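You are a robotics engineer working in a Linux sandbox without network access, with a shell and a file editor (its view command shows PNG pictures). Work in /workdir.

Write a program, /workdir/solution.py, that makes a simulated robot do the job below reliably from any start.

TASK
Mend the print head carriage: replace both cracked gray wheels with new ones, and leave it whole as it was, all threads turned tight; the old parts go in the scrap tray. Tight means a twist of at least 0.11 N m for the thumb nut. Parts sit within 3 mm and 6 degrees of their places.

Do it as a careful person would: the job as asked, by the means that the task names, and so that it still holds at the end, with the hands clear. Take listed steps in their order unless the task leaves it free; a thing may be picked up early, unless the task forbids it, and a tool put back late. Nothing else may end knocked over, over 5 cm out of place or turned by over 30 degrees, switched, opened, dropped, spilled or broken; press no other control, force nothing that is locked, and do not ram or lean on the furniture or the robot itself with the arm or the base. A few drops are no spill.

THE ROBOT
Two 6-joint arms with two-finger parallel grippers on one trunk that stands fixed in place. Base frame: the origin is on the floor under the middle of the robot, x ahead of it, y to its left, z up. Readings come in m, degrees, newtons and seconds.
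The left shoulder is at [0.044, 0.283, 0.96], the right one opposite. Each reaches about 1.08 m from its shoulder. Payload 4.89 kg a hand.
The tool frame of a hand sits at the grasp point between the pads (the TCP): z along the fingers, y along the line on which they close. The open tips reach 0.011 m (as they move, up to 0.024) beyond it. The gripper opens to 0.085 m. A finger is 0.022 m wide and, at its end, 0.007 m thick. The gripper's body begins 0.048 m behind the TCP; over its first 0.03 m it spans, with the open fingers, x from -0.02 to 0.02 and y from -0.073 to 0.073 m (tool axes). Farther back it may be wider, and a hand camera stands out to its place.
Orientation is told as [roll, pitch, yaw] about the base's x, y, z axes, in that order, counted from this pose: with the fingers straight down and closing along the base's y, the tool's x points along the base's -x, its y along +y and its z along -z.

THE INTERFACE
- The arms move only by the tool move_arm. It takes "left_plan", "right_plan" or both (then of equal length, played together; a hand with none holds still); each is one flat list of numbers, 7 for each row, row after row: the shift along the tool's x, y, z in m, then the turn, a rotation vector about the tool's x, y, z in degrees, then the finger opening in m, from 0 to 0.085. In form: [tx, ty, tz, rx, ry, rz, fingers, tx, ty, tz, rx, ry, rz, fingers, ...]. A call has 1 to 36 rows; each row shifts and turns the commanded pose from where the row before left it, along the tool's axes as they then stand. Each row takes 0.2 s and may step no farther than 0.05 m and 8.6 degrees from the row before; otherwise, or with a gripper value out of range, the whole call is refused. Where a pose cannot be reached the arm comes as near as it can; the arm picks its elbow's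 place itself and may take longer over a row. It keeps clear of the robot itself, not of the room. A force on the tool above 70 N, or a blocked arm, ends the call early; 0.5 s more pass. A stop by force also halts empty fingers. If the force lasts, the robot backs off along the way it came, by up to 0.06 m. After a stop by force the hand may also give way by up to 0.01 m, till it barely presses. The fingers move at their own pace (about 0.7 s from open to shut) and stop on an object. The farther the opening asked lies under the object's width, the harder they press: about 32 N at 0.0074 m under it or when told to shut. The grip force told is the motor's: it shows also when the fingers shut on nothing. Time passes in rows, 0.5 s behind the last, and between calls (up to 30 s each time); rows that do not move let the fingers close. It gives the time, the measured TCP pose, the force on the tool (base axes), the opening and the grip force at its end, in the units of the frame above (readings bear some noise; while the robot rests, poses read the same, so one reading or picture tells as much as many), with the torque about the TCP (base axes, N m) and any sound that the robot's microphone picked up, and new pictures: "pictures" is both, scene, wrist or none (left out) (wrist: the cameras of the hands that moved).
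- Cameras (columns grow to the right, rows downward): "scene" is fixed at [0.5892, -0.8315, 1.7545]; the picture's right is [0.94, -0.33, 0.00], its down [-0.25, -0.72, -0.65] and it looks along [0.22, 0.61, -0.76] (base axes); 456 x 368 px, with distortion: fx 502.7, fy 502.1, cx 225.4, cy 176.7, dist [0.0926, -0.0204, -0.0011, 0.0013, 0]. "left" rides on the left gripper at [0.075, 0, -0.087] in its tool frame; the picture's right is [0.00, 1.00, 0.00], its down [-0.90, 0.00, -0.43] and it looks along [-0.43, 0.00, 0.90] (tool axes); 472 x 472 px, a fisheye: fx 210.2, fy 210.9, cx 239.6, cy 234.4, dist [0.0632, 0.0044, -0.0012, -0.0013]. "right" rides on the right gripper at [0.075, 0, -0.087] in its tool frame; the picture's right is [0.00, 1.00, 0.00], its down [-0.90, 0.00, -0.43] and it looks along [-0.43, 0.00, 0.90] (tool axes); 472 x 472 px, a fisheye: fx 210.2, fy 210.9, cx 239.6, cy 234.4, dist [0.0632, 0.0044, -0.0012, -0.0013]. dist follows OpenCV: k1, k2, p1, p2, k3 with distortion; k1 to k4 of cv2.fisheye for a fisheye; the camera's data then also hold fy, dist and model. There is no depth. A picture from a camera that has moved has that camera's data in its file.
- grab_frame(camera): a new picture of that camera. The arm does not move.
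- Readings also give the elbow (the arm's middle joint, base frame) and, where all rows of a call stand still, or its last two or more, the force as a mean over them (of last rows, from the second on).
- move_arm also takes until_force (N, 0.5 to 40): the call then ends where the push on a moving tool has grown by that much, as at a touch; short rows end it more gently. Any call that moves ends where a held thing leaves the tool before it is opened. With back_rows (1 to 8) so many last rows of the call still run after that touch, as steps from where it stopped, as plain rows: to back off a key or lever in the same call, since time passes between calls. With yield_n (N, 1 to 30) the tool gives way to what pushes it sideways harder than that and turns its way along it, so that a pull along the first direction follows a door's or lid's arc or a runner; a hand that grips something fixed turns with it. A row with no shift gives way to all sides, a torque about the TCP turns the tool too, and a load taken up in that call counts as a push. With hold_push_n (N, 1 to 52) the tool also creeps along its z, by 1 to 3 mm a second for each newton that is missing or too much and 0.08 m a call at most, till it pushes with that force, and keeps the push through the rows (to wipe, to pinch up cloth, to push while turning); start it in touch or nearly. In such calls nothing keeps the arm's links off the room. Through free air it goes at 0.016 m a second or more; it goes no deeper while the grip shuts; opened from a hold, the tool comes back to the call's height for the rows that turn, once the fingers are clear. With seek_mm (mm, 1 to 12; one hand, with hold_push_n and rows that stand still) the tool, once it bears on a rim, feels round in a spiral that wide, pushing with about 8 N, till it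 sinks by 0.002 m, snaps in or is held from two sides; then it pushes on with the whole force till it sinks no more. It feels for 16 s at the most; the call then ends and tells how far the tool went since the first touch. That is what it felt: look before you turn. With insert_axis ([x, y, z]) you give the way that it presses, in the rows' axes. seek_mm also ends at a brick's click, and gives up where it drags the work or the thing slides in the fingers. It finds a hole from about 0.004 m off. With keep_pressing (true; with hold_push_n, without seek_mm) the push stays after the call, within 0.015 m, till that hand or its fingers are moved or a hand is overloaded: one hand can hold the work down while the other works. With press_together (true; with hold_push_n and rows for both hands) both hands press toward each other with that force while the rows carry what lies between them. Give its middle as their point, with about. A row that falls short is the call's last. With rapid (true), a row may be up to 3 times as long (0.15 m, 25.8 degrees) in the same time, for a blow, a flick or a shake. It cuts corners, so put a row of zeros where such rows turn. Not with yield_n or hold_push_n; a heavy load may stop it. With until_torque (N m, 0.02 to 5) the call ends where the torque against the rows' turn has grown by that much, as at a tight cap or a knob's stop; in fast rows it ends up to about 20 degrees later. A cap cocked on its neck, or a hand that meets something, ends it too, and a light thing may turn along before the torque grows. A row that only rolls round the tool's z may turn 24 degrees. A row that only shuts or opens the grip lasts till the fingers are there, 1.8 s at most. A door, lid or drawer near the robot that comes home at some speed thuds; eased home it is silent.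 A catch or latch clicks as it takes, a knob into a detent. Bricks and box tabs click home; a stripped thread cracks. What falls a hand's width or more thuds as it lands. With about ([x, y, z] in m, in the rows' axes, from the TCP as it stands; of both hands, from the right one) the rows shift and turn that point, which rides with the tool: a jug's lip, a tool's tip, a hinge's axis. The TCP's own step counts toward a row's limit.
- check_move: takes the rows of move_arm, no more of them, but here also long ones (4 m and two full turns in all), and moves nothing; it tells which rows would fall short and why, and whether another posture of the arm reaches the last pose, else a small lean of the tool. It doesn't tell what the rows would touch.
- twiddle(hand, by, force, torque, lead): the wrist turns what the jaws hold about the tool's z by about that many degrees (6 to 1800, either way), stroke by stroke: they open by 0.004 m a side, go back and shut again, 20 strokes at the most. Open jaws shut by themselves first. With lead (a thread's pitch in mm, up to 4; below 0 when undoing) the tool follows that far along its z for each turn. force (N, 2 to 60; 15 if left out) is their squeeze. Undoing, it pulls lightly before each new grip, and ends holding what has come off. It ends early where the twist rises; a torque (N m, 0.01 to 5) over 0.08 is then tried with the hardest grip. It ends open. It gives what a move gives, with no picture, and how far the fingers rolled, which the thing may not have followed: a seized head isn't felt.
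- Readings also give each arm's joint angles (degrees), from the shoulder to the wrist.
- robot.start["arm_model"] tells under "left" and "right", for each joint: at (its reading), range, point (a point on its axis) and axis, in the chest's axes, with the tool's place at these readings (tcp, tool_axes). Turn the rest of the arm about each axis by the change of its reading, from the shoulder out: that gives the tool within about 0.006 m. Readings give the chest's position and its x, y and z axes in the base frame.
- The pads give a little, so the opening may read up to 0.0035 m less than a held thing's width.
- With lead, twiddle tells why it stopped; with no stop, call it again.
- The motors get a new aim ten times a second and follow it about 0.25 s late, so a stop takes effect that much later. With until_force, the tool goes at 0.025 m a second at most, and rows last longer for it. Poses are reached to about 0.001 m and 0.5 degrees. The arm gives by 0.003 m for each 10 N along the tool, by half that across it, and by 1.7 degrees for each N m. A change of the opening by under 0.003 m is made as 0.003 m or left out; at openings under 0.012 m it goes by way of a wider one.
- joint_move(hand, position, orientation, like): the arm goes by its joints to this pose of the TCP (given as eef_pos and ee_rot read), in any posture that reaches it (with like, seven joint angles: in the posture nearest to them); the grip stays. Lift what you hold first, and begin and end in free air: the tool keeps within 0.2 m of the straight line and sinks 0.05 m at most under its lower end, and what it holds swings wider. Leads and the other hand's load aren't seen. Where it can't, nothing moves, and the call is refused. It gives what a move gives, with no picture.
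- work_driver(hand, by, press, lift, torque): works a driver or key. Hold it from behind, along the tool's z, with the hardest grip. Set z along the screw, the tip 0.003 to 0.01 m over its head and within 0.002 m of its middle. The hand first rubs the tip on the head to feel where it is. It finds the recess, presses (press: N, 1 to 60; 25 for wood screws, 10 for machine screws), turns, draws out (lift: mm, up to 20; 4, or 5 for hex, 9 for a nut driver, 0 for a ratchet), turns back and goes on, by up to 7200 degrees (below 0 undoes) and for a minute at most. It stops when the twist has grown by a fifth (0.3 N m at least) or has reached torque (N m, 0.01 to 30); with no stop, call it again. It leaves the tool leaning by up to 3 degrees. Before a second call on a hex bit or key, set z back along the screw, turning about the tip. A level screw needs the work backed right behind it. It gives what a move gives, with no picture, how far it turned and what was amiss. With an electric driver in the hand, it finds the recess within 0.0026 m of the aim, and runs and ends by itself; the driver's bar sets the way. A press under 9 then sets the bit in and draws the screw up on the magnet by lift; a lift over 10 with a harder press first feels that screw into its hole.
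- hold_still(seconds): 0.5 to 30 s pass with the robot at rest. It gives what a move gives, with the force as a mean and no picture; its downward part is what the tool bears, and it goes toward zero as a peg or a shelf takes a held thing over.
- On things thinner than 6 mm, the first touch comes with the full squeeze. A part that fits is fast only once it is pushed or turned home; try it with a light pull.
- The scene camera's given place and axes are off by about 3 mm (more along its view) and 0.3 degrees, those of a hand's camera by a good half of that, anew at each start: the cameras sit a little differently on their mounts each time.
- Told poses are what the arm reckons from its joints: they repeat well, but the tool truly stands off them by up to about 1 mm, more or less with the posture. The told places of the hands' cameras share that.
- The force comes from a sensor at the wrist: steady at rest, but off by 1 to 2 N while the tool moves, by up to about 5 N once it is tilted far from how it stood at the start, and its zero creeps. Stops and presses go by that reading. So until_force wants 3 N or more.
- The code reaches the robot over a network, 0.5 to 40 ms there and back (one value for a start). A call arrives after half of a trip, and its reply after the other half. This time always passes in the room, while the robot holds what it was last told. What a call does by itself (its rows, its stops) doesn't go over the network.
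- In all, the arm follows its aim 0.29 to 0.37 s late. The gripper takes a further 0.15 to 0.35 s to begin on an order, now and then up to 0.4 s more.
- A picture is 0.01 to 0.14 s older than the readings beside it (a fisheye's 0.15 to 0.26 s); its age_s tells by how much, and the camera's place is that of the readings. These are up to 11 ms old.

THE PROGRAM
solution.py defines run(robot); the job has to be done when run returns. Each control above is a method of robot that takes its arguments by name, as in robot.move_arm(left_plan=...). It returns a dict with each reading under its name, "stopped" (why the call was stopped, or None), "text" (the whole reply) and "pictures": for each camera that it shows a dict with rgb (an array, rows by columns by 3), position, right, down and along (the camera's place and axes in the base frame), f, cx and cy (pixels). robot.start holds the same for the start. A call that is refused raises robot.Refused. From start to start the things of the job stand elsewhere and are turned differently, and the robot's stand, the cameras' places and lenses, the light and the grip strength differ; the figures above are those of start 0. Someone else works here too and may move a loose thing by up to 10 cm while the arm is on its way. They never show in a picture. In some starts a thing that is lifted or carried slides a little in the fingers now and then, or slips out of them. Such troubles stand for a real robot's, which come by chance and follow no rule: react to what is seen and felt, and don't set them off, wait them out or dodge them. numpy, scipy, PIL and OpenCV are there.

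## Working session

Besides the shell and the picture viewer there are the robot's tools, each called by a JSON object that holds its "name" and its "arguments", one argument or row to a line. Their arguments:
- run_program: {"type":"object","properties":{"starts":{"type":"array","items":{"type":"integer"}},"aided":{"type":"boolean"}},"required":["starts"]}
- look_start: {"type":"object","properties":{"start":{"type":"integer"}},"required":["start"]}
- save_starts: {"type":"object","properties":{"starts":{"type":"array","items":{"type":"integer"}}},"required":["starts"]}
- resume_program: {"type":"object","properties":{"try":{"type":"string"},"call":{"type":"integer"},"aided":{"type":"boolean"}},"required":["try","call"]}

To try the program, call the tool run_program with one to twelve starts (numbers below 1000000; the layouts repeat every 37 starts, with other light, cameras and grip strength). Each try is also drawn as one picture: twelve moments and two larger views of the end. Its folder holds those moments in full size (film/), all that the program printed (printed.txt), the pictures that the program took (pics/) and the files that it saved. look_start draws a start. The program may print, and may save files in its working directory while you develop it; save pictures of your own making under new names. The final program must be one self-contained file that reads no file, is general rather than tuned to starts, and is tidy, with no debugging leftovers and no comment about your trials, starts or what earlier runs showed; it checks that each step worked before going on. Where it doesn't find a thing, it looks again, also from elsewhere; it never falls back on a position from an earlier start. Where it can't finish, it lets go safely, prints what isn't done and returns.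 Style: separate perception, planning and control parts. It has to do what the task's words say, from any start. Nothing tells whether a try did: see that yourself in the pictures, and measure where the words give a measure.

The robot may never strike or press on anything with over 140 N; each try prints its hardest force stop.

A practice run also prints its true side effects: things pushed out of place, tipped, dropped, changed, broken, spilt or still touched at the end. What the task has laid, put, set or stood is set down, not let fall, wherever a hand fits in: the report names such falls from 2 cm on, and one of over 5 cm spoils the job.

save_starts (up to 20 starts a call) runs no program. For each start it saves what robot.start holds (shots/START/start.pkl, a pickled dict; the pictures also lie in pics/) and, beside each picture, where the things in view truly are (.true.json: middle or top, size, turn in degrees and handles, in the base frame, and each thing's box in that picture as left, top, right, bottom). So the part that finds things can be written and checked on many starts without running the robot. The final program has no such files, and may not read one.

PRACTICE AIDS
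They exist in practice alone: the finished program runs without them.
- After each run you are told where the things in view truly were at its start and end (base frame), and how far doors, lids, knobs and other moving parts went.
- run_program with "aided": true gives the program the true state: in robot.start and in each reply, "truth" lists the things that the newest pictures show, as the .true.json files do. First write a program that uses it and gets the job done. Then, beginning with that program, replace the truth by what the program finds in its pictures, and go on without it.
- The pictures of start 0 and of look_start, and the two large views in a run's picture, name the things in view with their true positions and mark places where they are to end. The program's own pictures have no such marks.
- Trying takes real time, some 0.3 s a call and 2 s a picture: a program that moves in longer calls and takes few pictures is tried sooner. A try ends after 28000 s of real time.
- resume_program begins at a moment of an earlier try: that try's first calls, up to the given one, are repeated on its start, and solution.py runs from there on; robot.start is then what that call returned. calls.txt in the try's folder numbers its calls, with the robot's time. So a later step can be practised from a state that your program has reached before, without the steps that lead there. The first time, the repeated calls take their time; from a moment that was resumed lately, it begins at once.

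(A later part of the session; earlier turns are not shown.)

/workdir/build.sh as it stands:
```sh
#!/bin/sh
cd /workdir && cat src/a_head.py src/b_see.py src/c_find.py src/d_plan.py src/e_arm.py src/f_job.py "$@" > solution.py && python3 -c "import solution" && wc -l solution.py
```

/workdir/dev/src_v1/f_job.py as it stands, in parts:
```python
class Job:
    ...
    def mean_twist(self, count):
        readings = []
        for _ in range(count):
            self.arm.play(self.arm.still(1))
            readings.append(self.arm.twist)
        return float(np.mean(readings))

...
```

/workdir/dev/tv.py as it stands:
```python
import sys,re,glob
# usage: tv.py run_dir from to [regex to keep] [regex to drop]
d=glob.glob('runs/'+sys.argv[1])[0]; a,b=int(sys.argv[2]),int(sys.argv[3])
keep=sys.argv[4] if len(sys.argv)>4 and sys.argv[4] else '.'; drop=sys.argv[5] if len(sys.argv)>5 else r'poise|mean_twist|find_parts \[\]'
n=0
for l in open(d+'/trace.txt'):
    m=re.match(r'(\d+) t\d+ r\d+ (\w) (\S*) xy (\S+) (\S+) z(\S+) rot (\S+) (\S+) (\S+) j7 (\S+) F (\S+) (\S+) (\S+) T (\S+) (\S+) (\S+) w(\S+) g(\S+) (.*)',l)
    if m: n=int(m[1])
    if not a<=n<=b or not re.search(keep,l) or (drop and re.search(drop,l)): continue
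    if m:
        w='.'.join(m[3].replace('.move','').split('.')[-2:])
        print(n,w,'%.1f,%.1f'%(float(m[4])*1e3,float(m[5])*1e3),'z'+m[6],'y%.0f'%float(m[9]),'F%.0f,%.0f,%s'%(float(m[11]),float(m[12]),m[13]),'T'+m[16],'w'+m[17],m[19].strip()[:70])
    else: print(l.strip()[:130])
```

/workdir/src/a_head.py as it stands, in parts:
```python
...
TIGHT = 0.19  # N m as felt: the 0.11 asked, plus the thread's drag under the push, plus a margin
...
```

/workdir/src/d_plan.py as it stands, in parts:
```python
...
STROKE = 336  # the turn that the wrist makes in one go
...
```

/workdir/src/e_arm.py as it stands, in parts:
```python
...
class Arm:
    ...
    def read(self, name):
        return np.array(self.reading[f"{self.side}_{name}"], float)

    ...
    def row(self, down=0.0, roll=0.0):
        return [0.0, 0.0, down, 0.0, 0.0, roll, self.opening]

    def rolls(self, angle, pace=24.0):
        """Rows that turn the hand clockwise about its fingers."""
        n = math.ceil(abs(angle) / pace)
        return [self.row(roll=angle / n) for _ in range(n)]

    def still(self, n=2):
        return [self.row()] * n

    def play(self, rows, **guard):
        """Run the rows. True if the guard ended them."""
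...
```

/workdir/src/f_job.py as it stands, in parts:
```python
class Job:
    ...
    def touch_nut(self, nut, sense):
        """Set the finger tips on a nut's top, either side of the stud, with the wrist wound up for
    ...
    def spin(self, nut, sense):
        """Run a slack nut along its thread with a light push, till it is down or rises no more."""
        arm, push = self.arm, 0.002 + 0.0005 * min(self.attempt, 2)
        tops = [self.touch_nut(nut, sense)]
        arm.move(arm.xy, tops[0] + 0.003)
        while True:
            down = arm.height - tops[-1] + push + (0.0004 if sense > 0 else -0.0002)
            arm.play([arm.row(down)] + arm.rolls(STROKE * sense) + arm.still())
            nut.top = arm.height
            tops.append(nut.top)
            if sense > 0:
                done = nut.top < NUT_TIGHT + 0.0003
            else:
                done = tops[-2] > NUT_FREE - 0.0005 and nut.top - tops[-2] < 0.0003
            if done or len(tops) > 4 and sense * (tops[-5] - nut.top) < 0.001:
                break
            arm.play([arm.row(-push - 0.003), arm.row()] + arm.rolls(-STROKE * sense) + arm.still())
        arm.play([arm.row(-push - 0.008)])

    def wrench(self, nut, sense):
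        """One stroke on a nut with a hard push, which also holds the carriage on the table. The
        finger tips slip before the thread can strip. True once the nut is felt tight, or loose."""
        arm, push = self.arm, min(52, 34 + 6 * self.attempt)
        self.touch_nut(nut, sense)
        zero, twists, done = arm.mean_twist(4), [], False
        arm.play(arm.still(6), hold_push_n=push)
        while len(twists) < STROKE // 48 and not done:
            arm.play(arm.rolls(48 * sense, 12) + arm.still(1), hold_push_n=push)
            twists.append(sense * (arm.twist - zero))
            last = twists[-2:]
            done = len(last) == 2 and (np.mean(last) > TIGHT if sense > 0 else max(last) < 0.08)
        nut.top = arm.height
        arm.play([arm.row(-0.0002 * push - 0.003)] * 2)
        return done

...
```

```bash
cd /workdir; python dev/sp.py '016*'; for s in 27 20; do python dev/tv.py 016_start$s 0 215 'g\.wrench xy|offset|unmoved|fit\.touch|seek|weight|gauge.*touch|# fit_base' 'xxx' | cut -c1-90 | awk '/^#/{if($2=="fit_base"){printf " <%s %s %s>", $(NF-2),$(NF-1),$NF} else printf "\n%s\n",$0; next} {printf " [%s %s %s %s %s]",$1,substr($2,length($2)-5),$4,$6,$7}'; echo; done
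```

```text
runs/016_start20 real 1263
 56.6 57.1 57.5 58.2 58.8 59.3 60.0 60.6 60.5 |turn10.3
 60.0 59.2 58.6 57.7 57.2 56.3
runs/016_start27 real 1421
 56.9 57.6 58.4 58.6 59.3 60.0 60.6 60.9 |turn1.4
 60.0 59.4 58.6 57.9 57.3 56.6 56.1
 <-0. ] -0.0> <[-1. -1.7] 0.3> [43 travel z76.3 F0,0,0.1 T0.01] <[-0. -0.1] 0.2> [45 .poise z70.5 F0,0,0.2 T0.01] [46 .poise z67.7 F0,-0,0.8 T0.02] [47 .poise z64.7 F0,0,-0.2 T0.02] [48 .poise z70.7 F0,-0,0.1 T0.00] [49 .poise z67.6 F0,-0,0.7 T0.02] [50 .poise z64.5 F0,0,0.5 T0.02] [51 .poise z70.2 F1,0,0.1 T0.00] [52 .poise z67.7 F0,0,0.4 T0.01] [53 .poise z64.7 F0,0,0.3 T0.02] [54 .touch z54.9 F0,-0,1.3 T0.02] <[-0.3 0.3] -0.2> [70 wrench z55.8 F-6,2,24.9 T0.00] [71 wrench z56.0 F-0,-0,32.0 T-0.02] [72 wrench z55.9 F-3,0,34.0 T0.01] [73 wrench z56.3 F-1,-1,3.4 T-0.01] <[-2.1 0.1] -0.1> <[-0.5 -1.5] 1.4> [112 weight z51.9 F-0,0,0.9 T0.03] [114 weight z75.3 F-0,1,0.1 T-0.01] <0. -0.3] -0.3>
# offset [-0.1  0.3] level -1.1
 [137 .touch z60.2 F0,0,1.8 T0.02] [138 .touch z60.2 F0,0,2.0 T0.02] [139 t.seek z51.0 F-0,1,6.8 T0.02] [140 t.seek z52.1 F0,0,-1.7 T0.02] [141 .touch z51.2 F0,1,1.5 T0.02] <[-1.7 -0.8] 0.5>
# offset [0.7 0.6] level -1.1
 <[-1.2 -0.6] -1.6> [181 wrench z55.9 F-5,3,24.9 T0.02] [182 wrench z55.7 F-3,-5,32.5 T0.22] [183 wrench z55.7 F-5,-4,33.9 T0.21] [184 wrench z55.8 F-6,4,36.4 T0.17] [185 wrench z55.9 F4,8,33.3 T0.08] [186 wrench z55.8 F4,-3,32.2 T0.21] [187 wrench z55.6 F1,-3,33.1 T0.26] [188 wrench z55.8 F1,-1,2.8 T0.03] <[-3.4 8.9] -12.0> <[-0.4 -0.2] 0.1> <0.2 -0.5] 0.4> <[-0.3 -0.1] 0.1>
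 [25 travel z75.6 F0,-1,0.8 T-0.02] <0.3 -0.2] -0.1> [27 .poise z70.4 F1,-1,0.8 T0.03] [28 .poise z67.7 F0,-1,0.7 T0.01] [29 .poise z64.8 F0,-1,0.7 T0.02] [30 .touch z57.7 F-0,0,0.9 T0.00] <[-0.4 0.4] -0.0> [49 wrench z55.8 F-4,1,25.6 T0.04] [50 wrench z55.6 F-1,1,32.2 T-0.03] [51 wrench z55.7 F-5,4,34.7 T0.00] [52 wrench z56.6 F0,-1,0.2 T0.02] <1.2 -1.4] 0.1> <[-4.4 -1.3] 10.3> [99 weight z50.7 F0,-0,1.4 T0.02] [101 weight z76.3 F0,-0,-0.2 T0.00]
# unmoved [(0.8320,0.1807,254.0) 0.6985] moved [1.5 0.1] 0.8
 <1.4 -0.1] 0.9>
# offset [-0.5  0. ] level 1.7
 [128 .touch z59.9 F-0,-1,1.4 T0.03] [129 .touch z59.8 F-0,-1,1.2 T0.03] [130 t.seek z51.9 F-2,-0,6.6 T0.02] [131 t.seek z53.0 F-0,-0,-1.4 T0.03] [132 .touch z52.0 F-0,0,1.9 T0.02] <[0.9 1.7] 0.8>
# offset [-1.  -0.3] level 1.7
 <[0.9 0.7] -0.8> [173 wrench z56.1 F-8,2,25.5 T0.04] [174 wrench z56.0 F-3,0,33.2 T0.03] [175 wrench z56.1 F-6,-0,34.7 T0.04] [176 wrench z56.0 F-6,1,32.3 T0.03] [177 wrench z55.9 F-3,2,32.2 T0.03] [178 wrench z55.7 F-2,1,34.0 T0.03] [179 wrench z55.6 F-2,1,33.8 T0.22] [180 wrench z55.5 F0,-3,32.8 T0.25] [181 wrench z55.9 F-0,0,1.0 T0.01] <[0.7 1.4] -0.7> <0.1 -0.2] 0.3> <[-0.1 0.2] -0.6> <[-0. 0.2] -0.0>
```

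```bash
cd /workdir; python - <<'E'
def sub(s,a,b,new):
    i=s.index(a); j=s.index(b,i); return s[:i]+new+s[j:]
s=open('src/f_job.py').read()
s=sub(s,"        arm, push = self.arm, min(52, 34","        nut.top = arm.height\n        arm.play([arm.row(-0.0002",'''        arm, push = self.arm, min(52, 40 + 4 * self.attempt)
        self.touch_nut(nut, sense)
        zero, done = arm.mean_twist(4), False
        arm.play(arm.still(8), hold_push_n=push)

        def as_wanted(reading):
            return reading - zero > TIGHT if sense > 0 else zero - reading < 0.07

        for k in range(STROKE // 24):
            arm.play(arm.rolls(24 * sense, 12) + arm.still(1), hold_push_n=push)
            if k and as_wanted(arm.twist) and as_wanted(arm.mean_twist(2, hold_push_n=push)):
                done = True
                break
''')
s=s.replace("if k and as_wanted(arm.twist)","if (sense > 0 or k > 0) and as_wanted(arm.twist)")
open('src/f_job.py','w').write(s)
s=open('dev/trace.py').read()
open('dev/trace.py','w').write(s)
E
./build.sh dev/trace.py
```

```text
1349 solution.py
```

{"name": "run_program", "arguments": {
  "starts": [0,4,11,15,19,20,23,25,27,28,35,36],
  "aided": true
}}

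```text
start 0: the program ran to its end; ended at 1317 s after 750 calls; force stops 0; side effects: none; picture: runs/017_start0/film.png
truly, at the start (base frame, m): print head carriage middle [0.835, -0.085, 0.769], turned -93.0 degrees; roller wheel middle [0.754, 0.113, 0.745], turned -133.0 degrees; roller wheel middle [0.866, 0.218, 0.745], turned 111.0 degrees; roller wheel middle [0.815, -0.084, 0.764], turned -93.0 degrees; front plate middle [0.835, -0.085, 0.79], turned -93.0 degrees; thumb nut middle [0.857, -0.058, 0.79], turned -93.0 degrees; thumb nut middle [0.854, -0.114, 0.79], turned -93.0 degrees; thumb nut middle [0.815, -0.084, 0.79], turned -93.0 degrees; cracked gray wheel middle [0.857, -0.058, 0.764], turned -93.0 degrees; cracked gray wheel middle [0.854, -0.114, 0.764], turned -93.0 degrees; scrap tray inside top [0.84, -0.24, 0.744], turned -90.0 degrees; scrap tray middle [0.84, -0.24, 0.751], turned -90.0 degrees
truly, at the end (base frame, m): print head carriage middle [0.834, -0.084, 0.769], turned -93.0 degrees; brass spacer middle [0.856, -0.057, 0.754], turned -93.0 degrees; roller wheel middle [0.853, -0.113, 0.764], turned 88.0 degrees; roller wheel middle [0.856, -0.057, 0.764], turned 98.0 degrees; aluminum spacer middle [0.853, -0.113, 0.775], turned -145.0 degrees; brass spacer middle [0.814, -0.083, 0.754], turned -93.0 degrees; roller wheel middle [0.814, -0.083, 0.764], turned -93.0 degrees; aluminum spacer middle [0.814, -0.083, 0.775], turned -94.0 degrees; front plate middle [0.835, -0.084, 0.79], turned -93.0 degrees; thumb nut middle [0.856, -0.057, 0.79], turned -97.0 degrees; thumb nut middle [0.853, -0.113, 0.79], turned -53.0 degrees; thumb nut middle [0.814, -0.083, 0.79], turned -130.0 degrees;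 cracked gray wheel middle [0.828, -0.241, 0.749], turned -161.0 degrees; cracked gray wheel middle [0.856, -0.239, 0.749], turned -13.0 degrees; scrap tray inside top [0.84, -0.24, 0.744], turned -90.0 degrees
[129] Trying again: stopped in row 2 (right hand): the held thing left the tool; the commanded pose is now the measured one
[377] Trying again: the fingers missed the new wheel
[750] The carriage is mended.

start 4: the program ran to its end; ended at 1298 s after 740 calls; force stops 0; side effects: none; picture: runs/017_start4/film.png
truly, at the start (base frame, m): print head carriage middle [0.899, 0.201, 0.769], turned -97.0 degrees; roller wheel middle [0.762, 0.275, 0.745], turned 50.0 degrees; roller wheel middle [0.82, 0.294, 0.745], turned -155.0 degrees; roller wheel middle [0.878, 0.204, 0.764], turned -97.0 degrees; front plate middle [0.898, 0.201, 0.79], turned -97.0 degrees; thumb nut middle [0.922, 0.227, 0.79], turned -97.0 degrees; thumb nut middle [0.915, 0.171, 0.79], turned -97.0 degrees; thumb nut middle [0.878, 0.204, 0.79], turned -97.0 degrees; cracked gray wheel middle [0.922, 0.227, 0.764], turned -97.0 degrees; scrap tray inside top [0.755, 0.168, 0.744], turned 114.0 degrees; scrap tray middle [0.755, 0.168, 0.751], turned 114.0 degrees
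truly, at the end (base frame, m): print head carriage middle [0.898, 0.202, 0.769], turned -97.0 degrees; roller wheel middle [0.921, 0.227, 0.764], turned 74.0 degrees; roller wheel middle [0.915, 0.172, 0.764], turned 79.0 degrees; roller wheel middle [0.878, 0.204, 0.764], turned -97.0 degrees; front plate middle [0.899, 0.202, 0.79], turned -97.0 degrees; thumb nut middle [0.921, 0.227, 0.79], turned 49.0 degrees; thumb nut middle [0.915, 0.172, 0.79], turned 27.0 degrees; thumb nut middle [0.878, 0.204, 0.79], turned -19.0 degrees; cracked gray wheel middle [0.742, 0.168, 0.749], turned -174.0 degrees; cracked gray wheel middle [0.77, 0.164, 0.749], turned -25.0 degrees; scrap tray inside top [0.755, 0.168, 0.744], turned 114.0 degrees
[740] The carriage is mended.

start 11: the program ran to its end; ended at 1353 s after 734 calls; force stops 0; side effects: none; picture: runs/017_start11/film.png
truly, at the start (base frame, m): print head carriage middle [0.711, -0.089, 0.769], turned -162.0 degrees; brass spacer middle [0.744, -0.099, 0.754], turned -162.0 degrees; roller wheel middle [0.766, 0.161, 0.745], turned -126.0 degrees; aluminum spacer middle [0.744, -0.099, 0.775], turned -162.0 degrees; brass spacer middle [0.691, -0.116, 0.754], turned -162.0 degrees; roller wheel middle [0.869, 0.051, 0.745], turned -24.0 degrees; aluminum spacer middle [0.691, -0.116, 0.775], turned -162.0 degrees; brass spacer middle [0.705, -0.069, 0.754], turned -162.0 degrees; roller wheel middle [0.705, -0.069, 0.764], turned -162.0 degrees; front plate middle [0.711, -0.088, 0.79], turned -162.0 degrees; thumb nut middle [0.744, -0.099, 0.79], turned -162.0 degrees; thumb nut middle [0.691, -0.116, 0.79], turned -162.0 degrees; thumb nut middle [0.705, -0.069, 0.79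], turned -162.0 degrees; cracked gray wheel middle [0.744, -0.099, 0.764], turned -162.0 degrees; cracked gray wheel middle [0.691, -0.116, 0.764], turned -162.0 degrees; scrap tray inside top [0.79, -0.24, 0.744], turned -90.0 degrees
truly, at the end (base frame, m): print head carriage middle [0.711, -0.089, 0.769], turned -162.0 degrees; brass spacer middle [0.744, -0.1, 0.754], turned -161.0 degrees; roller wheel middle [0.744, -0.1, 0.764], turned 167.0 degrees; brass spacer middle [0.691, -0.117, 0.754], turned -162.0 degrees; roller wheel middle [0.691, -0.117, 0.764], turned -57.0 degrees; aluminum spacer middle [0.691, -0.117, 0.775], turned 146.0 degrees; brass spacer middle [0.705, -0.07, 0.754], turned -162.0 degrees; roller wheel middle [0.705, -0.07, 0.764], turned -162.0 degrees; aluminum spacer middle [0.705, -0.07, 0.775], turned -162.0 degrees; front plate middle [0.711, -0.09, 0.79], turned -162.0 degrees; thumb nut middle [0.744, -0.1, 0.79], turned -124.0 degrees; thumb nut middle [0.691, -0.117, 0.79], turned -167.0 degrees; thumb nut middle [0.705, -0.07, 0.79], turned -121.0 degrees; cracked gray wheel middle [0.778, -0.241, 0.749], turned -161.0 degrees; cracked gray wheel middle [0.806, -0.24, 0.749], turned 168.0 degrees; scrap tray inside top [0.79, -0.24, 0.744], turned -90.0 degrees
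[251] Trying again: the front plate slipped out of the fingers
[384] Trying again: the fingers missed the new wheel
[734] The carriage is mended.

start 15: the program ran to its end; ended at 1427 s after 783 calls; force stops 0; side effects: none; picture: runs/017_start15/film.png
truly, at the start (base frame, m): print head carriage middle [0.762, -0.041, 0.769], turned -43.0 degrees; brass spacer middle [0.756, -0.007, 0.754], turned -43.0 degrees; roller wheel middle [0.861, 0.184, 0.745], turned -121.0 degrees; brass spacer middle [0.797, -0.045, 0.754], turned -43.0 degrees; roller wheel middle [0.94, 0.163, 0.745], turned 132.0 degrees; aluminum spacer middle [0.797, -0.045, 0.775], turned -43.0 degrees; brass spacer middle [0.748, -0.056, 0.754], turned -43.0 degrees; roller wheel middle [0.748, -0.056, 0.764], turned -43.0 degrees; aluminum spacer middle [0.748, -0.056, 0.775], turned -43.0 degrees; front plate middle [0.762, -0.041, 0.79], turned -43.0 degrees; thumb nut middle [0.756, -0.007, 0.79], turned -43.0 degrees; thumb nut middle [0.797, -0.045, 0.79], turned -43.0 degrees; thumb nut middle [0.748, -0.056, 0.79], turned -43.0 degrees; cracked gray wheel middle [0.756, -0.007, 0.764], turned -43.0 degrees; cracked gray wheel middle [0.797, -0.045, 0.764], turned -43.0 degrees; scrap tray inside top [0.84, -0.19, 0.744], turned -90.0 degrees
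truly, at the end (base frame, m): print head carriage middle [0.762, -0.041, 0.769], turned -44.0 degrees; brass spacer middle [0.755, -0.007, 0.754], turned -43.0 degrees; roller wheel middle [0.755, -0.007, 0.764], turned 101.0 degrees; brass spacer middle [0.796, -0.046, 0.754], turned -45.0 degrees; roller wheel middle [0.796, -0.046, 0.764], turned 22.0 degrees; aluminum spacer middle [0.796, -0.046, 0.775], turned -92.0 degrees; brass spacer middle [0.748, -0.056, 0.754], turned -42.0 degrees; roller wheel middle [0.748, -0.056, 0.764], turned -42.0 degrees; aluminum spacer middle [0.748, -0.056, 0.775], turned -43.0 degrees; front plate middle [0.762, -0.042, 0.79], turned -44.0 degrees; thumb nut middle [0.755, -0.007, 0.79], turned 88.0 degrees; thumb nut middle [0.796, -0.046, 0.79], turned -49.0 degrees; thumb nut middle [0.748, -0.056, 0.79], turned 31.0 degrees; cracked gray wheel middle [0.828, -0.192, 0.749], turned 22.0 degrees; cracked gray wheel middle [0.855, -0.189, 0.749], turned -8.0 degrees; scrap tray inside top [0.84, -0.19, 0.744], turned -90.0 degrees
[176] Trying again: the thumb nut does not stand there
[275] Trying again: the front plate does not stand there
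[280] Trying again: the front plate does not stand there
[459] Trying again: the fingers missed the spacer
[783] The carriage is mended.

start 19: the program ran to its end; ended at 1379 s after 746 calls; force stops 0; side effects: none; picture: runs/017_start19/film.png
truly, at the start (base frame, m): print head carriage middle [0.887, 0.465, 0.769], turned -113.0 degrees; brass spacer middle [0.917, 0.483, 0.754], turned -113.0 degrees; roller wheel middle [0.965, 0.328, 0.745], turned -51.0 degrees; aluminum spacer middle [0.917, 0.483, 0.775], turned -113.0 degrees; brass spacer middle [0.895, 0.432, 0.754], turned -113.0 degrees; roller wheel middle [0.805, 0.122, 0.745], turned 19.0 degrees; aluminum spacer middle [0.895, 0.432, 0.775], turned -113.0 degrees; brass spacer middle [0.868, 0.473, 0.754], turned -113.0 degrees; roller wheel middle [0.868, 0.473, 0.764], turned -113.0 degrees; aluminum spacer middle [0.868, 0.473, 0.775], turned -113.0 degrees; front plate middle [0.887, 0.465, 0.79], turned -113.0 degrees; thumb nut middle [0.917, 0.483, 0.79], turned -113.0 degrees; thumb nut middle [0.895, 0.432, 0.79], turned -113.0 degrees; thumb nut middle [0.868, 0.473, 0.79], turned -113.0 degrees; cracked gray wheel middle [0.917, 0.483, 0.764], turned -113.0 degrees; cracked gray wheel middle [0.895, 0.432, 0.764], turned -113.0 degrees
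truly, at the end (base frame, m): print head carriage middle [0.887, 0.465, 0.769], turned -113.0 degrees; brass spacer middle [0.917, 0.483, 0.754], turned -113.0 degrees; roller wheel middle [0.917, 0.483, 0.764], turned -51.0 degrees; aluminum spacer middle [0.917, 0.483, 0.775], turned -151.0 degrees; brass spacer middle [0.894, 0.432, 0.754], turned -114.0 degrees; roller wheel middle [0.895, 0.431, 0.764], turned 67.0 degrees; aluminum spacer middle [0.895, 0.431, 0.775], turned -165.0 degrees; brass spacer middle [0.868, 0.474, 0.754], turned -113.0 degrees; roller wheel middle [0.868, 0.473, 0.764], turned -113.0 degrees; aluminum spacer middle [0.868, 0.473, 0.775], turned -114.0 degrees; front plate middle [0.887, 0.465, 0.79], turned -114.0 degrees; thumb nut middle [0.917, 0.483, 0.79], turned -71.0 degrees; thumb nut middle [0.895, 0.431, 0.79], turned 161.0 degrees; thumb nut middle [0.869, 0.473, 0.79], turned -155.0 degrees; cracked gray wheel middle [0.88, -0.142, 0.749], turned 165.0 degrees; cracked gray wheel middle [0.904, -0.137, 0.749], turned 133.0 degrees
[746] The carriage is mended.

start 20: the program ran to its end; ended at 1297 s after 747 calls; force stops 0; side effects: none; picture: runs/017_start20/film.png
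truly, at the start (base frame, m): print head carriage middle [0.832, 0.183, 0.769], turned -117.0 degrees; roller wheel middle [1.005, -0.041, 0.745], turned 133.0 degrees; aluminum spacer middle [0.862, 0.199, 0.775], turned -117.0 degrees; roller wheel middle [0.912, 0.344, 0.745], turned -169.0 degrees; roller wheel middle [0.814, 0.192, 0.764], turned -117.0 degrees; aluminum spacer middle [0.814, 0.192, 0.775], turned -117.0 degrees; front plate middle [0.832, 0.183, 0.79], turned -117.0 degrees; thumb nut middle [0.862, 0.199, 0.79], turned -117.0 degrees; thumb nut middle [0.837, 0.149, 0.79], turned -117.0 degrees; thumb nut middle [0.814, 0.192, 0.79], turned -117.0 degrees; cracked gray wheel middle [0.862, 0.199, 0.764], turned -117.0 degrees; scrap tray inside top [0.841, 0.008, 0.744], turned 55.0 degrees
truly, at the end (base frame, m): print head carriage middle [0.831, 0.184, 0.769], turned -117.0 degrees; roller wheel middle [0.837, 0.15, 0.764], turned 14.0 degrees; aluminum spacer middle [0.862, 0.2, 0.775], turned -155.0 degrees; roller wheel middle [0.862, 0.2, 0.764], turned -172.0 degrees; roller wheel middle [0.813, 0.193, 0.764], turned -117.0 degrees; aluminum spacer middle [0.813, 0.193, 0.775], turned -118.0 degrees; front plate middle [0.831, 0.184, 0.79], turned -117.0 degrees; thumb nut middle [0.862, 0.2, 0.79], turned -89.0 degrees; thumb nut middle [0.837, 0.15, 0.79], turned 107.0 degrees; thumb nut middle [0.813, 0.193, 0.79], turned 107.0 degrees; cracked gray wheel middle [0.832, 0.012, 0.749], turned 177.0 degrees; cracked gray wheel middle [0.856, 0.003, 0.749], turned 160.0 degrees; scrap tray inside top [0.841, 0.008, 0.744], turned 55.0 degrees
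[131] Trying again: stopped in row 2 (left hand): the held thing left the tool; the commanded pose is now the measured one
[747] The carriage is mended.

start 23: the program ran to its end; ended at 1450 s after 802 calls; force stops 0; side effects: none; picture: runs/017_start23/film.png
truly, at the start (base frame, m): print head carriage middle [0.855, 0.17, 0.769], turned -72.0 degrees; brass spacer middle [0.866, 0.203, 0.754], turned -72.0 degrees; roller wheel middle [0.964, 0.39, 0.745], turned 169.0 degrees; aluminum spacer middle [0.866, 0.203, 0.775], turned -72.0 degrees; roller wheel middle [0.977, 0.162, 0.745], turned 77.0 degrees; brass spacer middle [0.835, 0.164, 0.754], turned -72.0 degrees; roller wheel middle [0.835, 0.164, 0.764], turned -72.0 degrees; aluminum spacer middle [0.835, 0.164, 0.775], turned -72.0 degrees; front plate middle [0.855, 0.17, 0.79], turned -72.0 degrees; thumb nut middle [0.866, 0.203, 0.79], turned -72.0 degrees; thumb nut middle [0.882, 0.15, 0.79], turned -72.0 degrees; thumb nut middle [0.835, 0.164, 0.79], turned -72.0 degrees; cracked gray wheel middle [0.866, 0.203, 0.764], turned -72.0 degrees; scrap tray inside top [0.94, -0.14, 0.744], turned -90.0 degrees
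truly, at the end (base frame, m): print head carriage middle [0.856, 0.171, 0.769], turned -72.0 degrees; brass spacer middle [0.866, 0.204, 0.754], turned -76.0 degrees; roller wheel middle [0.884, 0.15, 0.764], turned 61.0 degrees; aluminum spacer middle [0.867, 0.203, 0.775], turned -111.0 degrees; roller wheel middle [0.867, 0.203, 0.764], turned -46.0 degrees; brass spacer middle [0.836, 0.165, 0.754], turned -72.0 degrees; roller wheel middle [0.836, 0.165, 0.764], turned -72.0 degrees; aluminum spacer middle [0.836, 0.165, 0.775], turned -72.0 degrees; front plate middle [0.856, 0.171, 0.79], turned -72.0 degrees; thumb nut middle [0.866, 0.203, 0.79], turned -1.0 degrees; thumb nut middle [0.883, 0.15, 0.79], turned -103.0 degrees; thumb nut middle [0.836, 0.164, 0.79], turned 41.0 degrees; cracked gray wheel middle [0.928, -0.142, 0.749], turned 150.0 degrees; cracked gray wheel middle [0.959, -0.137, 0.749], turned 150.0 degrees; scrap tray inside top [0.94, -0.14, 0.744], turned -90.0 degrees
[58] Trying again: stopped in row 2 (left hand): the held thing left the tool; the commanded pose is now the measured one
[802] The carriage is mended.

start 25: the program ran to its end; ended at 808 s after 466 calls; force stops 0; side effects: none; picture: runs/017_start25/film.png
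truly, at the start (base frame, m): print head carriage middle [0.726, 0.059, 0.769], turned -101.0 degrees; brass spacer middle [0.751, 0.083, 0.754], turned -101.0 degrees; roller wheel middle [0.938, 0.175, 0.745], turned -123.0 degrees; aluminum spacer middle [0.751, 0.083, 0.775], turned -101.0 degrees; roller wheel middle [0.907, 0.099, 0.745], turned 86.0 degrees; brass spacer middle [0.706, 0.063, 0.754], turned -101.0 degrees; roller wheel middle [0.706, 0.063, 0.764], turned -101.0 degrees; aluminum spacer middle [0.706, 0.063, 0.775], turned -101.0 degrees; front plate middle [0.726, 0.059, 0.79], turned -101.0 degrees; thumb nut middle [0.751, 0.083, 0.79], turned -101.0 degrees; thumb nut middle [0.741, 0.028, 0.79], turned -101.0 degrees; thumb nut middle [0.706, 0.063, 0.79], turned -101.0 degrees; cracked gray wheel middle [0.751, 0.083, 0.764], turned -101.0 degrees; cracked gray wheel middle [0.741, 0.028, 0.764], turned -101.0 degrees; scrap tray inside top [0.903, -0.044, 0.744], turned 24.0 degrees; scrap tray middle [0.903, -0.044, 0.751], turned 24.0 degrees
truly, at the end (base frame, m): print head carriage middle [0.739, 0.06, 0.769], turned -92.0 degrees; brass spacer middle [0.759, 0.087, 0.754], turned -92.0 degrees; roller wheel middle [0.838, -0.059, 0.752], turned -104.0 degrees; aluminum spacer middle [0.789, -0.05, 0.745], turned 177.0 degrees; brass spacer middle [0.757, 0.031, 0.754], turned -92.0 degrees; roller wheel middle [0.758, 0.031, 0.764], turned -30.0 degrees; aluminum spacer middle [0.856, 0.035, 0.745], turned -39.0 degrees; brass spacer middle [0.718, 0.06, 0.754], turned -92.0 degrees; roller wheel middle [0.718, 0.06, 0.764], turned -92.0 degrees; aluminum spacer middle [0.718, 0.061, 0.775], turned -92.0 degrees; front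 plate middle [0.809, 0.191, 0.749], turned -97.0 degrees; thumb nut middle [0.845, 0.105, 0.746], turned 146.0 degrees; thumb nut middle [0.735, 0.18, 0.746], turned -58.0 degrees; thumb nut middle [0.66, -0.014, 0.746], turned -34.0 degrees; cracked gray wheel middle [0.894, -0.039, 0.749], turned -20.0 degrees; cracked gray wheel middle [0.919, -0.049, 0.749], turned 159.0 degrees
[397] Trying again: the new wheel slipped out of the fingers
[411] Trying again: the new wheel is not to be seen
[425] Trying again: the new wheel is not to be seen
[439] Trying again: the new wheel is not to be seen
[451] Trying again: the new wheel is not to be seen
[465] Trying again: the new wheel is not to be seen
[466] Not done: put on a new wheel; put on a spacer; put on a spacer; put on a front plate; screw on a thumb nut; screw on a thumb nut; screw on a thumb nut; tighten a thumb nut; tighten a thumb nut; tighten a thumb nut; set the carriage back in its place

start 27: the program ran to its end; ended at 880 s after 487 calls; force stops 0; side effects: none; picture: runs/017_start27/film.png
truly, at the start (base frame, m): print head carriage middle [0.847, 0.032, 0.769], turned -7.0 degrees; roller wheel middle [0.808, 0.305, 0.745], turned 48.0 degrees; roller wheel middle [0.905, 0.257, 0.745], turned -100.0 degrees; roller wheel middle [0.845, 0.011, 0.764], turned -7.0 degrees; front plate middle [0.847, 0.032, 0.79], turned -7.0 degrees; thumb nut middle [0.821, 0.055, 0.79], turned -7.0 degrees; thumb nut middle [0.877, 0.049, 0.79], turned -7.0 degrees; thumb nut middle [0.845, 0.011, 0.79], turned -7.0 degrees; cracked gray wheel middle [0.821, 0.055, 0.764], turned -7.0 degrees; cracked gray wheel middle [0.877, 0.049, 0.764], turned -7.0 degrees; scrap tray inside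 top [0.94, -0.09, 0.744], turned -90.0 degrees
truly, at the end (base frame, m): print head carriage middle [0.822, 0.025, 0.769], turned -10.0 degrees; roller wheel middle [0.798, 0.05, 0.764], turned -24.0 degrees; aluminum spacer middle [0.781, 0.205, 0.745], turned 19.0 degrees; roller wheel middle [0.853, 0.04, 0.764], turned -125.0 degrees; aluminum spacer middle [0.869, 0.086, 0.745], turned -48.0 degrees; brass spacer middle [0.818, 0.005, 0.754], turned -10.0 degrees; roller wheel middle [0.818, 0.005, 0.764], turned -10.0 degrees; aluminum spacer middle [0.818, 0.005, 0.775], turned -10.0 degrees; front plate middle [0.896, 0.34, 0.749], turned 93.0 degrees; thumb nut middle [0.871, 0.149, 0.746], turned 65.0 degrees; thumb nut middle [0.812, 0.154, 0.746], turned -61.0 degrees; thumb nut middle [0.838, 0.204, 0.746], turned 140.0 degrees; cracked gray wheel middle [0.929, -0.091, 0.749], turned -178.0 degrees; cracked gray wheel middle [0.958, -0.085, 0.749], turned 151.0 degrees; scrap tray inside top [0.94, -0.09, 0.744], turned -90.0 degrees
[443] Trying again: the spacer slipped out of the fingers
[453] Trying again: the spacer is not on its stud
[462] Trying again: something is in the way of the hand
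[469] Trying again: something is in the way of the hand
[476] Trying again: something is in the way of the hand
[483] Trying again: something is in the way of the hand
[487] Not done: put on a spacer; put on a spacer; put on a front plate; screw on a thumb nut; screw on a thumb nut; screw on a thumb nut; tighten a thumb nut; tighten a thumb nut; tighten a thumb nut; set the carriage back in its place

start 28: the program ran to its end; ended at 778 s after 440 calls; force stops 0; side effects: none; picture: runs/017_start28/film.png
truly, at the start (base frame, m): print head carriage middle [0.808, 0.002, 0.769], turned -53.0 degrees; brass spacer middle [0.807, 0.036, 0.754], turned -53.0 degrees; roller wheel middle [0.779, 0.269, 0.745], turned -71.0 degrees; aluminum spacer middle [0.807, 0.036, 0.775], turned -53.0 degrees; brass spacer middle [0.841, -0.008, 0.754], turned -53.0 degrees; roller wheel middle [0.902, 0.382, 0.745], turned -19.0 degrees; aluminum spacer middle [0.841, -0.008, 0.775], turned -53.0 degrees; brass spacer middle [0.792, -0.011, 0.754], turned -53.0 degrees; roller wheel middle [0.792, -0.011, 0.764], turned -53.0 degrees; aluminum spacer middle [0.792, -0.011, 0.775], turned -53.0 degrees; front plate middle [0.808, 0.002, 0.79], turned -53.0 degrees; thumb nut middle [0.807, 0.036, 0.79], turned -53.0 degrees; thumb nut middle [0.841, -0.008, 0.79], turned -53.0 degrees; thumb nut middle [0.792, -0.011, 0.79], turned -53.0 degrees; cracked gray wheel middle [0.807, 0.036, 0.764], turned -53.0 degrees; cracked gray wheel middle [0.841, -0.008, 0.764], turned -53.0 degrees
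truly, at the end (base frame, m): print head carriage middle [0.813, 0.001, 0.769], turned -48.0 degrees; brass spacer middle [0.808, 0.036, 0.754], turned -47.0 degrees; roller wheel middle [0.846, -0.006, 0.764], turned 176.0 degrees; aluminum spacer middle [0.71, 0.066, 0.745], turned 52.0 degrees; brass spacer middle [0.846, -0.006, 0.754], turned -48.0 degrees; roller wheel middle [0.902, 0.382, 0.745], turned -19.0 degrees; aluminum spacer middle [0.73, -0.09, 0.745], turned -8.0 degrees; brass spacer middle [0.797, -0.012, 0.754], turned -48.0 degrees; roller wheel middle [0.797, -0.012, 0.764], turned -48.0 degrees; aluminum spacer middle [0.797, -0.012, 0.775], turned -48.0 degrees; front plate middle [0.895, -0.245, 0.749], turned -87.0 degrees; thumb nut middle [0.761, 0.111, 0.746], turned -3.0 degrees; thumb nut middle [0.875, -0.099, 0.746], turned 101.0 degrees; thumb nut middle [0.879, -0.161, 0.746], turned 43.0 degrees; cracked gray wheel middle [0.779, -0.191, 0.749], turned 23.0 degrees; cracked gray wheel middle [0.805, -0.188, 0.749], turned -9.0 degrees
[398] Trying again: the new wheel lies out of reach
[410] Trying again: the new wheel lies out of reach
[418] Trying again: the new wheel lies out of reach
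[430] Trying again: the new wheel lies out of reach
[434] Trying again: the new wheel lies out of reach
[438] Trying again: the new wheel lies out of reach
[440] Not done: put on a new wheel; put on a spacer; put on a spacer; put on a front plate; screw on a thumb nut; screw on a thumb nut; screw on a thumb nut; tighten a thumb nut; tighten a thumb nut; tighten a thumb nut; set the carriage back in its place

start 35: the program ran to its end; ended at 1374 s after 773 calls; force stops 0; side effects: none; picture: runs/017_start35/film.png
truly, at the start (base frame, m): print head carriage middle [0.908, 0.129, 0.769], turned -123.0 degrees; roller wheel middle [0.895, 0.288, 0.745], turned 73.0 degrees; roller wheel middle [0.942, 0.372, 0.745], turned -150.0 degrees; aluminum spacer middle [0.91, 0.094, 0.775], turned -123.0 degrees; roller wheel middle [0.891, 0.14, 0.764], turned -123.0 degrees; front plate middle [0.908, 0.129, 0.79], turned -123.0 degrees; thumb nut middle [0.941, 0.141, 0.79], turned -123.0 degrees; thumb nut middle [0.91, 0.094, 0.79], turned -123.0 degrees; thumb nut middle [0.891, 0.14, 0.79], turned -123.0 degrees; cracked gray wheel middle [0.941, 0.141, 0.764], turned -123.0 degrees; cracked gray wheel middle [0.91, 0.094, 0.764], turned -123.0 degrees; scrap tray inside top [0.813, -0.006, 0.744], turned 5.0 degrees; scrap tray middle [0.813, -0.006, 0.751], turned 5.0 degrees
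truly, at the end (base frame, m): print head carriage middle [0.908, 0.129, 0.769], turned -123.0 degrees; roller wheel middle [0.91, 0.095, 0.764], turned 103.0 degrees; roller wheel middle [0.941, 0.142, 0.764], turned -159.0 degrees; aluminum spacer middle [0.91, 0.095, 0.775], turned -175.0 degrees; roller wheel middle [0.891, 0.14, 0.764], turned -123.0 degrees; front plate middle [0.909, 0.129, 0.79], turned -123.0 degrees; thumb nut middle [0.94, 0.141, 0.79], turned -82.0 degrees; thumb nut middle [0.91, 0.095, 0.79], turned -148.0 degrees; thumb nut middle [0.891, 0.14, 0.79], turned 41.0 degrees; cracked gray wheel middle [0.801, -0.001, 0.749], turned 176.0 degrees; cracked gray wheel middle [0.828, -0.01, 0.749], turned 144.0 degrees; scrap tray inside top [0.813, -0.006, 0.744], turned 5.0 degrees
[207] Trying again: stopped in row 2 (left hand): the held thing left the tool; the commanded pose is now the measured one
[397] Trying again: the fingers missed the new wheel
[773] The carriage is mended.

start 36: the program ran to its end; ended at 1327 s after 750 calls; force stops 0; side effects: none; picture: runs/017_start36/film.png
truly, at the start (base frame, m): print head carriage middle [0.728, -0.013, 0.769], turned -45.0 degrees; roller wheel middle [0.79, 0.106, 0.745], turned -5.0 degrees; roller wheel middle [0.921, 0.314, 0.745], turned -52.0 degrees; aluminum spacer middle [0.762, -0.019, 0.775], turned -45.0 degrees; roller wheel middle [0.713, -0.028, 0.764], turned -45.0 degrees; aluminum spacer middle [0.713, -0.028, 0.775], turned -45.0 degrees; front plate middle [0.727, -0.013, 0.79], turned -45.0 degrees; thumb nut middle [0.722, 0.021, 0.79], turned -45.0 degrees; thumb nut middle [0.762, -0.019, 0.79], turned -45.0 degrees; thumb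 nut middle [0.713, -0.028, 0.79], turned -45.0 degrees; cracked gray wheel middle [0.762, -0.019, 0.764], turned -45.0 degrees; scrap tray inside top [0.84, -0.24, 0.744], turned -90.0 degrees; scrap tray middle [0.84, -0.24, 0.751], turned -90.0 degrees
truly, at the end (base frame, m): print head carriage middle [0.727, -0.012, 0.769], turned -45.0 degrees; brass spacer middle [0.722, 0.021, 0.754], turned -45.0 degrees; roller wheel middle [0.761, -0.018, 0.764], turned -105.0 degrees; brass spacer middle [0.761, -0.018, 0.754], turned -45.0 degrees; roller wheel middle [0.722, 0.021, 0.764], turned 157.0 degrees; aluminum spacer middle [0.761, -0.018, 0.775], turned -94.0 degrees; brass spacer middle [0.713, -0.027, 0.754], turned -45.0 degrees; roller wheel middle [0.713, -0.027, 0.764], turned -45.0 degrees; aluminum spacer middle [0.713, -0.027, 0.775], turned -44.0 degrees; front plate middle [0.728, -0.012, 0.79], turned -45.0 degrees; thumb nut middle [0.722, 0.021, 0.79], turned 1.0 degrees; thumb nut middle [0.761, -0.018, 0.79], turned -92.0 degrees; thumb nut middle [0.713, -0.027, 0.79], turned 78.0 degrees; cracked gray wheel middle [0.827, -0.241, 0.749], turned 20.0 degrees; cracked gray wheel middle [0.857, -0.239, 0.749], turned -12.0 degrees; scrap tray inside top [0.84, -0.24, 0.744], turned -90.0 degrees
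[508] Trying again: the fingers missed the thumb nut
[750] The carriage is mended.
```

```bash
cd /workdir; python dev/sp.py '017*' | grep real | tr '\n' ' '; echo; python dev/tv.py 017_start0 125 130 '' 'xxx' | cut -c1-120;  python dev/tv.py 017_start23 55 58 '' 'xxx' | cut -c1-120; echo; python dev/tv.py 017_start15 172 180 '' 'xxx' | cut -c1-120; python dev/tv.py 017_start15 270 285 '' 'xxx' | cut -c1-120; echo; python dev/tv.py 017_start28 385 410 '' 'xxx' | cut -c1-100
```

```text
runs/017_start0 real 2906 runs/017_start11 real 2791 runs/017_start15 real 3131 runs/017_start19 real 3102 runs/017_start20 real 3083 runs/017_start23 real 2996 runs/017_start25 real 1565 runs/017_start27 real 1726 runs/017_start28 real 1512 runs/017_start35 real 3050 runs/017_start36 real 2909 runs/017_start4 real 3143 
125 g.wrench 858.7,-57.9 z55.5 y-128 F-5,-2,39.3 T0.03 w15.1 
126 g.wrench 858.8,-57.9 z55.9 y-104 F-4,-2,40.8 T-0.02 w9.2 
127 wrench.mean_twist 859.0,-57.8 z55.9 y-104 F-4,-2,39.6 T-0.02 w9.2 
128 wrench.mean_twist 859.0,-57.8 z55.9 y-104 F-4,-2,39.7 T-0.02 w9.2 
129 g.wrench 857.9,-58.2 z55.9 y-104 F0,0,1.5 T0.02 w8.8 stopped in row 2 (right hand): the held thing left the tool
# PRINT Trying again: stopped in row 2 (right hand): the held thing left the tool; the commanded pose is now the measure
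130 let_go.jaws 857.9,-58.3 z55.9 y-104 F-0,0,1.0 T0.02 w16.8 
55 wrench.mean_twist 882.7,148.5 z55.7 y-129 F-4,-0,40.0 T0.00 w11.2 
56 wrench.mean_twist 883.1,148.5 z54.8 y-130 F-4,1,38.3 T0.00 w19.2 
57 g.wrench 881.8,149.4 z55.8 y-130 F1,-0,3.2 T-0.02 w9.6 
# wrench True
58 ready.rise 880.7,148.7 z73.5 y-130 F0,1,-0.4 T-0.02 w9.6 stopped in row 2 (left hand): the held thing left the tool
# PRINT Trying again: stopped in row 2 (left hand): the held thing left the tool; the commanded pose is now the measured

172 take.draw_off 755.2,-8.0 z76.2 y-55 F0,-0,0.0 T0.00 w25.2 
173 draw_off.weight 755.2,-8.0 z76.0 y-55 F1,-0,-0.0 T0.00 w25.2 
# spot [ 745. -160.]
174 set_down.travel 744.7,-159.6 z74.9 y10 F-0,-1,0.5 T0.00 w25.2 
175 set_down.descend 744.8,-159.3 z15.5 y10 F0,-1,0.5 T0.02 w25.2 
176 set_down.touch 744.9,-159.4 z-0.7 y10 F-0,-1,1.9 T0.01 w25.2 
# PRINT Trying again: the thumb nut does not stand there
# spot [ 750. -205.]
177 travel.rise 744.2,-159.6 z75.1 y10 F1,-1,-0.4 T0.01 w25.2 
178 set_down.travel 750.2,-204.2 z76.5 y7 F0,-1,0.4 T-0.01 w25.2 
179 set_down.descend 750.5,-204.3 z14.1 y6 F-0,-0,0.3 T0.01 w25.2 
180 set_down.touch 750.9,-204.4 z-0.8 y6 F1,-1,1.1 T0.02 w25.2 stopped in row 8 (right hand): TOUCH
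270 take.draw_off 770.8,-33.0 z75.4 y52 F0,-1,-0.4 T0.00 w13.9 
271 draw_off.weight 770.7,-33.1 z75.2 y52 F0,-1,0.1 T0.00 w13.9 
# spot [ 745. -290.]
272 set_down.travel 744.8,-289.8 z76.0 y-0 F-0,-1,-0.0 T0.00 w13.9 
273 set_down.descend 745.2,-289.6 z19.6 y-0 F0,-1,0.7 T0.01 w13.9 
274 set_down.touch 745.4,-289.7 z15.0 y-0 F0,-0,0.6 T0.02 w13.9 stopped in row 5 (right hand): TOUCH
275 set_down.touch 745.1,-289.8 z14.3 y-0 F0,-0,-0.1 T0.02 w13.9 stopped in row 3 (right hand): TOUCH
# PRINT Trying again: the front plate does not stand there
# spot [ 815. -315.]
276 travel.rise 745.0,-289.7 z76.0 y-0 F0,-0,0.1 T0.01 w13.9 
277 set_down.travel 814.9,-314.7 z76.6 y-2 F0,-0,-0.2 T0.01 w13.9 
278 set_down.descend 815.0,-315.1 z19.2 y-2 F-0,-1,0.0 T0.04 w13.9 
279 set_down.touch 814.9,-315.1 z14.7 y-2 F0,-2,0.8 T0.02 w13.9 stopped in row 5 (right hand): TOUCH
280 set_down.touch 814.9,-315.1 z14.3 y-2 F-0,-2,0.2 T0.02 w13.9 stopped in row 3 (right hand): TOUCH
# PRINT Trying again: the front plate does not stand there
# spot [ 890. -315.]
281 travel.rise 814.8,-315.2 z75.6 y-2 F-0,-1,0.3 T0.01 w13.9 
282 set_down.travel 890.5,-314.8 z76.1 y-2 F0,-0,-0.2 T0.01 w13.9 
283 set_down.descend 890.2,-314.8 z18.4 y-2 F0,-0,-0.1 T0.02 w13.9 
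284 set_down.touch 890.1,-314.9 z13.8 y-2 F1,-1,1.2 T0.03 w13.9 stopped in row 5 (right hand): TOUCH
285 set_down.touch 890.1,-314.8 z13.7 y-2 F-1,-0,1.0 T0.03 w13.9 stopped in row 3 (right hand): TOUCH

385 fit.poise 846.7,-5.8 z65.5 y-32 F0,0,1.2 T0.00 w24.1 
386 fit.poise 845.1,-5.5 z70.8 y-31 F1,0,0.8 T0.00 w24.1 
387 fit.poise 846.2,-5.6 z68.2 y-32 F0,0,0.6 T0.02 w24.1 
388 fit.poise 845.7,-6.3 z64.8 y-32 F1,0,1.0 T-0.02 w24.1 
389 fit.poise 845.6,-4.7 z71.5 y-31 F1,-0,0.8 T-0.03 w24.1 
390 fit.poise 845.7,-6.2 z68.1 y-32 F1,0,0.7 T0.00 w24.1 
391 fit.poise 846.2,-5.9 z64.5 y-32 F1,0,0.9 T-0.01 w24.1 
392 fit.touch 846.1,-6.2 z21.4 y-32 F0,0,2.1 T0.02 w24.1 stopped in row 24 (right hand): TOUCH
393 let_go.jaws 845.9,-6.0 z21.4 y-32 F1,-0,1.3 T-0.01 w32.8 
394 fit.rise 845.7,-5.7 z76.5 y-32 F0,-0,0.4 T-0.01 w32.8 
395 look_at.travel 906.2,-137.6 z99.8 y-80 F0,1,0.9 T0.01 w50.8 
# find_parts [(1.0493,-0.0132,0.0)]
397 look_at.travel 902.7,-127.7 z100.1 y-79 F0,0,1.2 T0.01 w50.8 
# find_parts [(1.0514,-0.0176,0.0)]
# PRINT Trying again: the new wheel lies out of reach
399 look_at.travel 866.1,-39.1 z100.2 y107 F1,0,1.2 T-0.01 w50.8 
# find_parts [(1.0524,0.0027,0.0)]
401 rest.rise 865.6,-39.5 z119.8 y107 F1,0,0.4 T-0.01 w50.8 
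402 rest.travel 499.4,-549.5 z239.7 y-34 F1,0,0.9 T-0.01 w50.8 
403 look_at.travel 900.2,121.3 z98.8 y79 F-0,-1,0.5 T-0.02 w50.5 
# find_parts []
405 look_at.travel 844.3,37.3 z179.4 y-107 F-0,-0,0.5 T-0.01 w50.5 
# find_parts []
407 look_at.travel 839.0,27.1 z180.6 y72 F-0,-0,0.4 T-0.01 w50.5 
# find_parts [(1.0532,-0.0250,0.0)]
409 look_at.travel 893.0,101.0 z100.0 y78 F-0,-0,0.4 T-0.01 w50.5 
# find_parts [(1.0570,-0.0467,0.0)]
# PRINT Trying again: the new wheel lies out of reach
```

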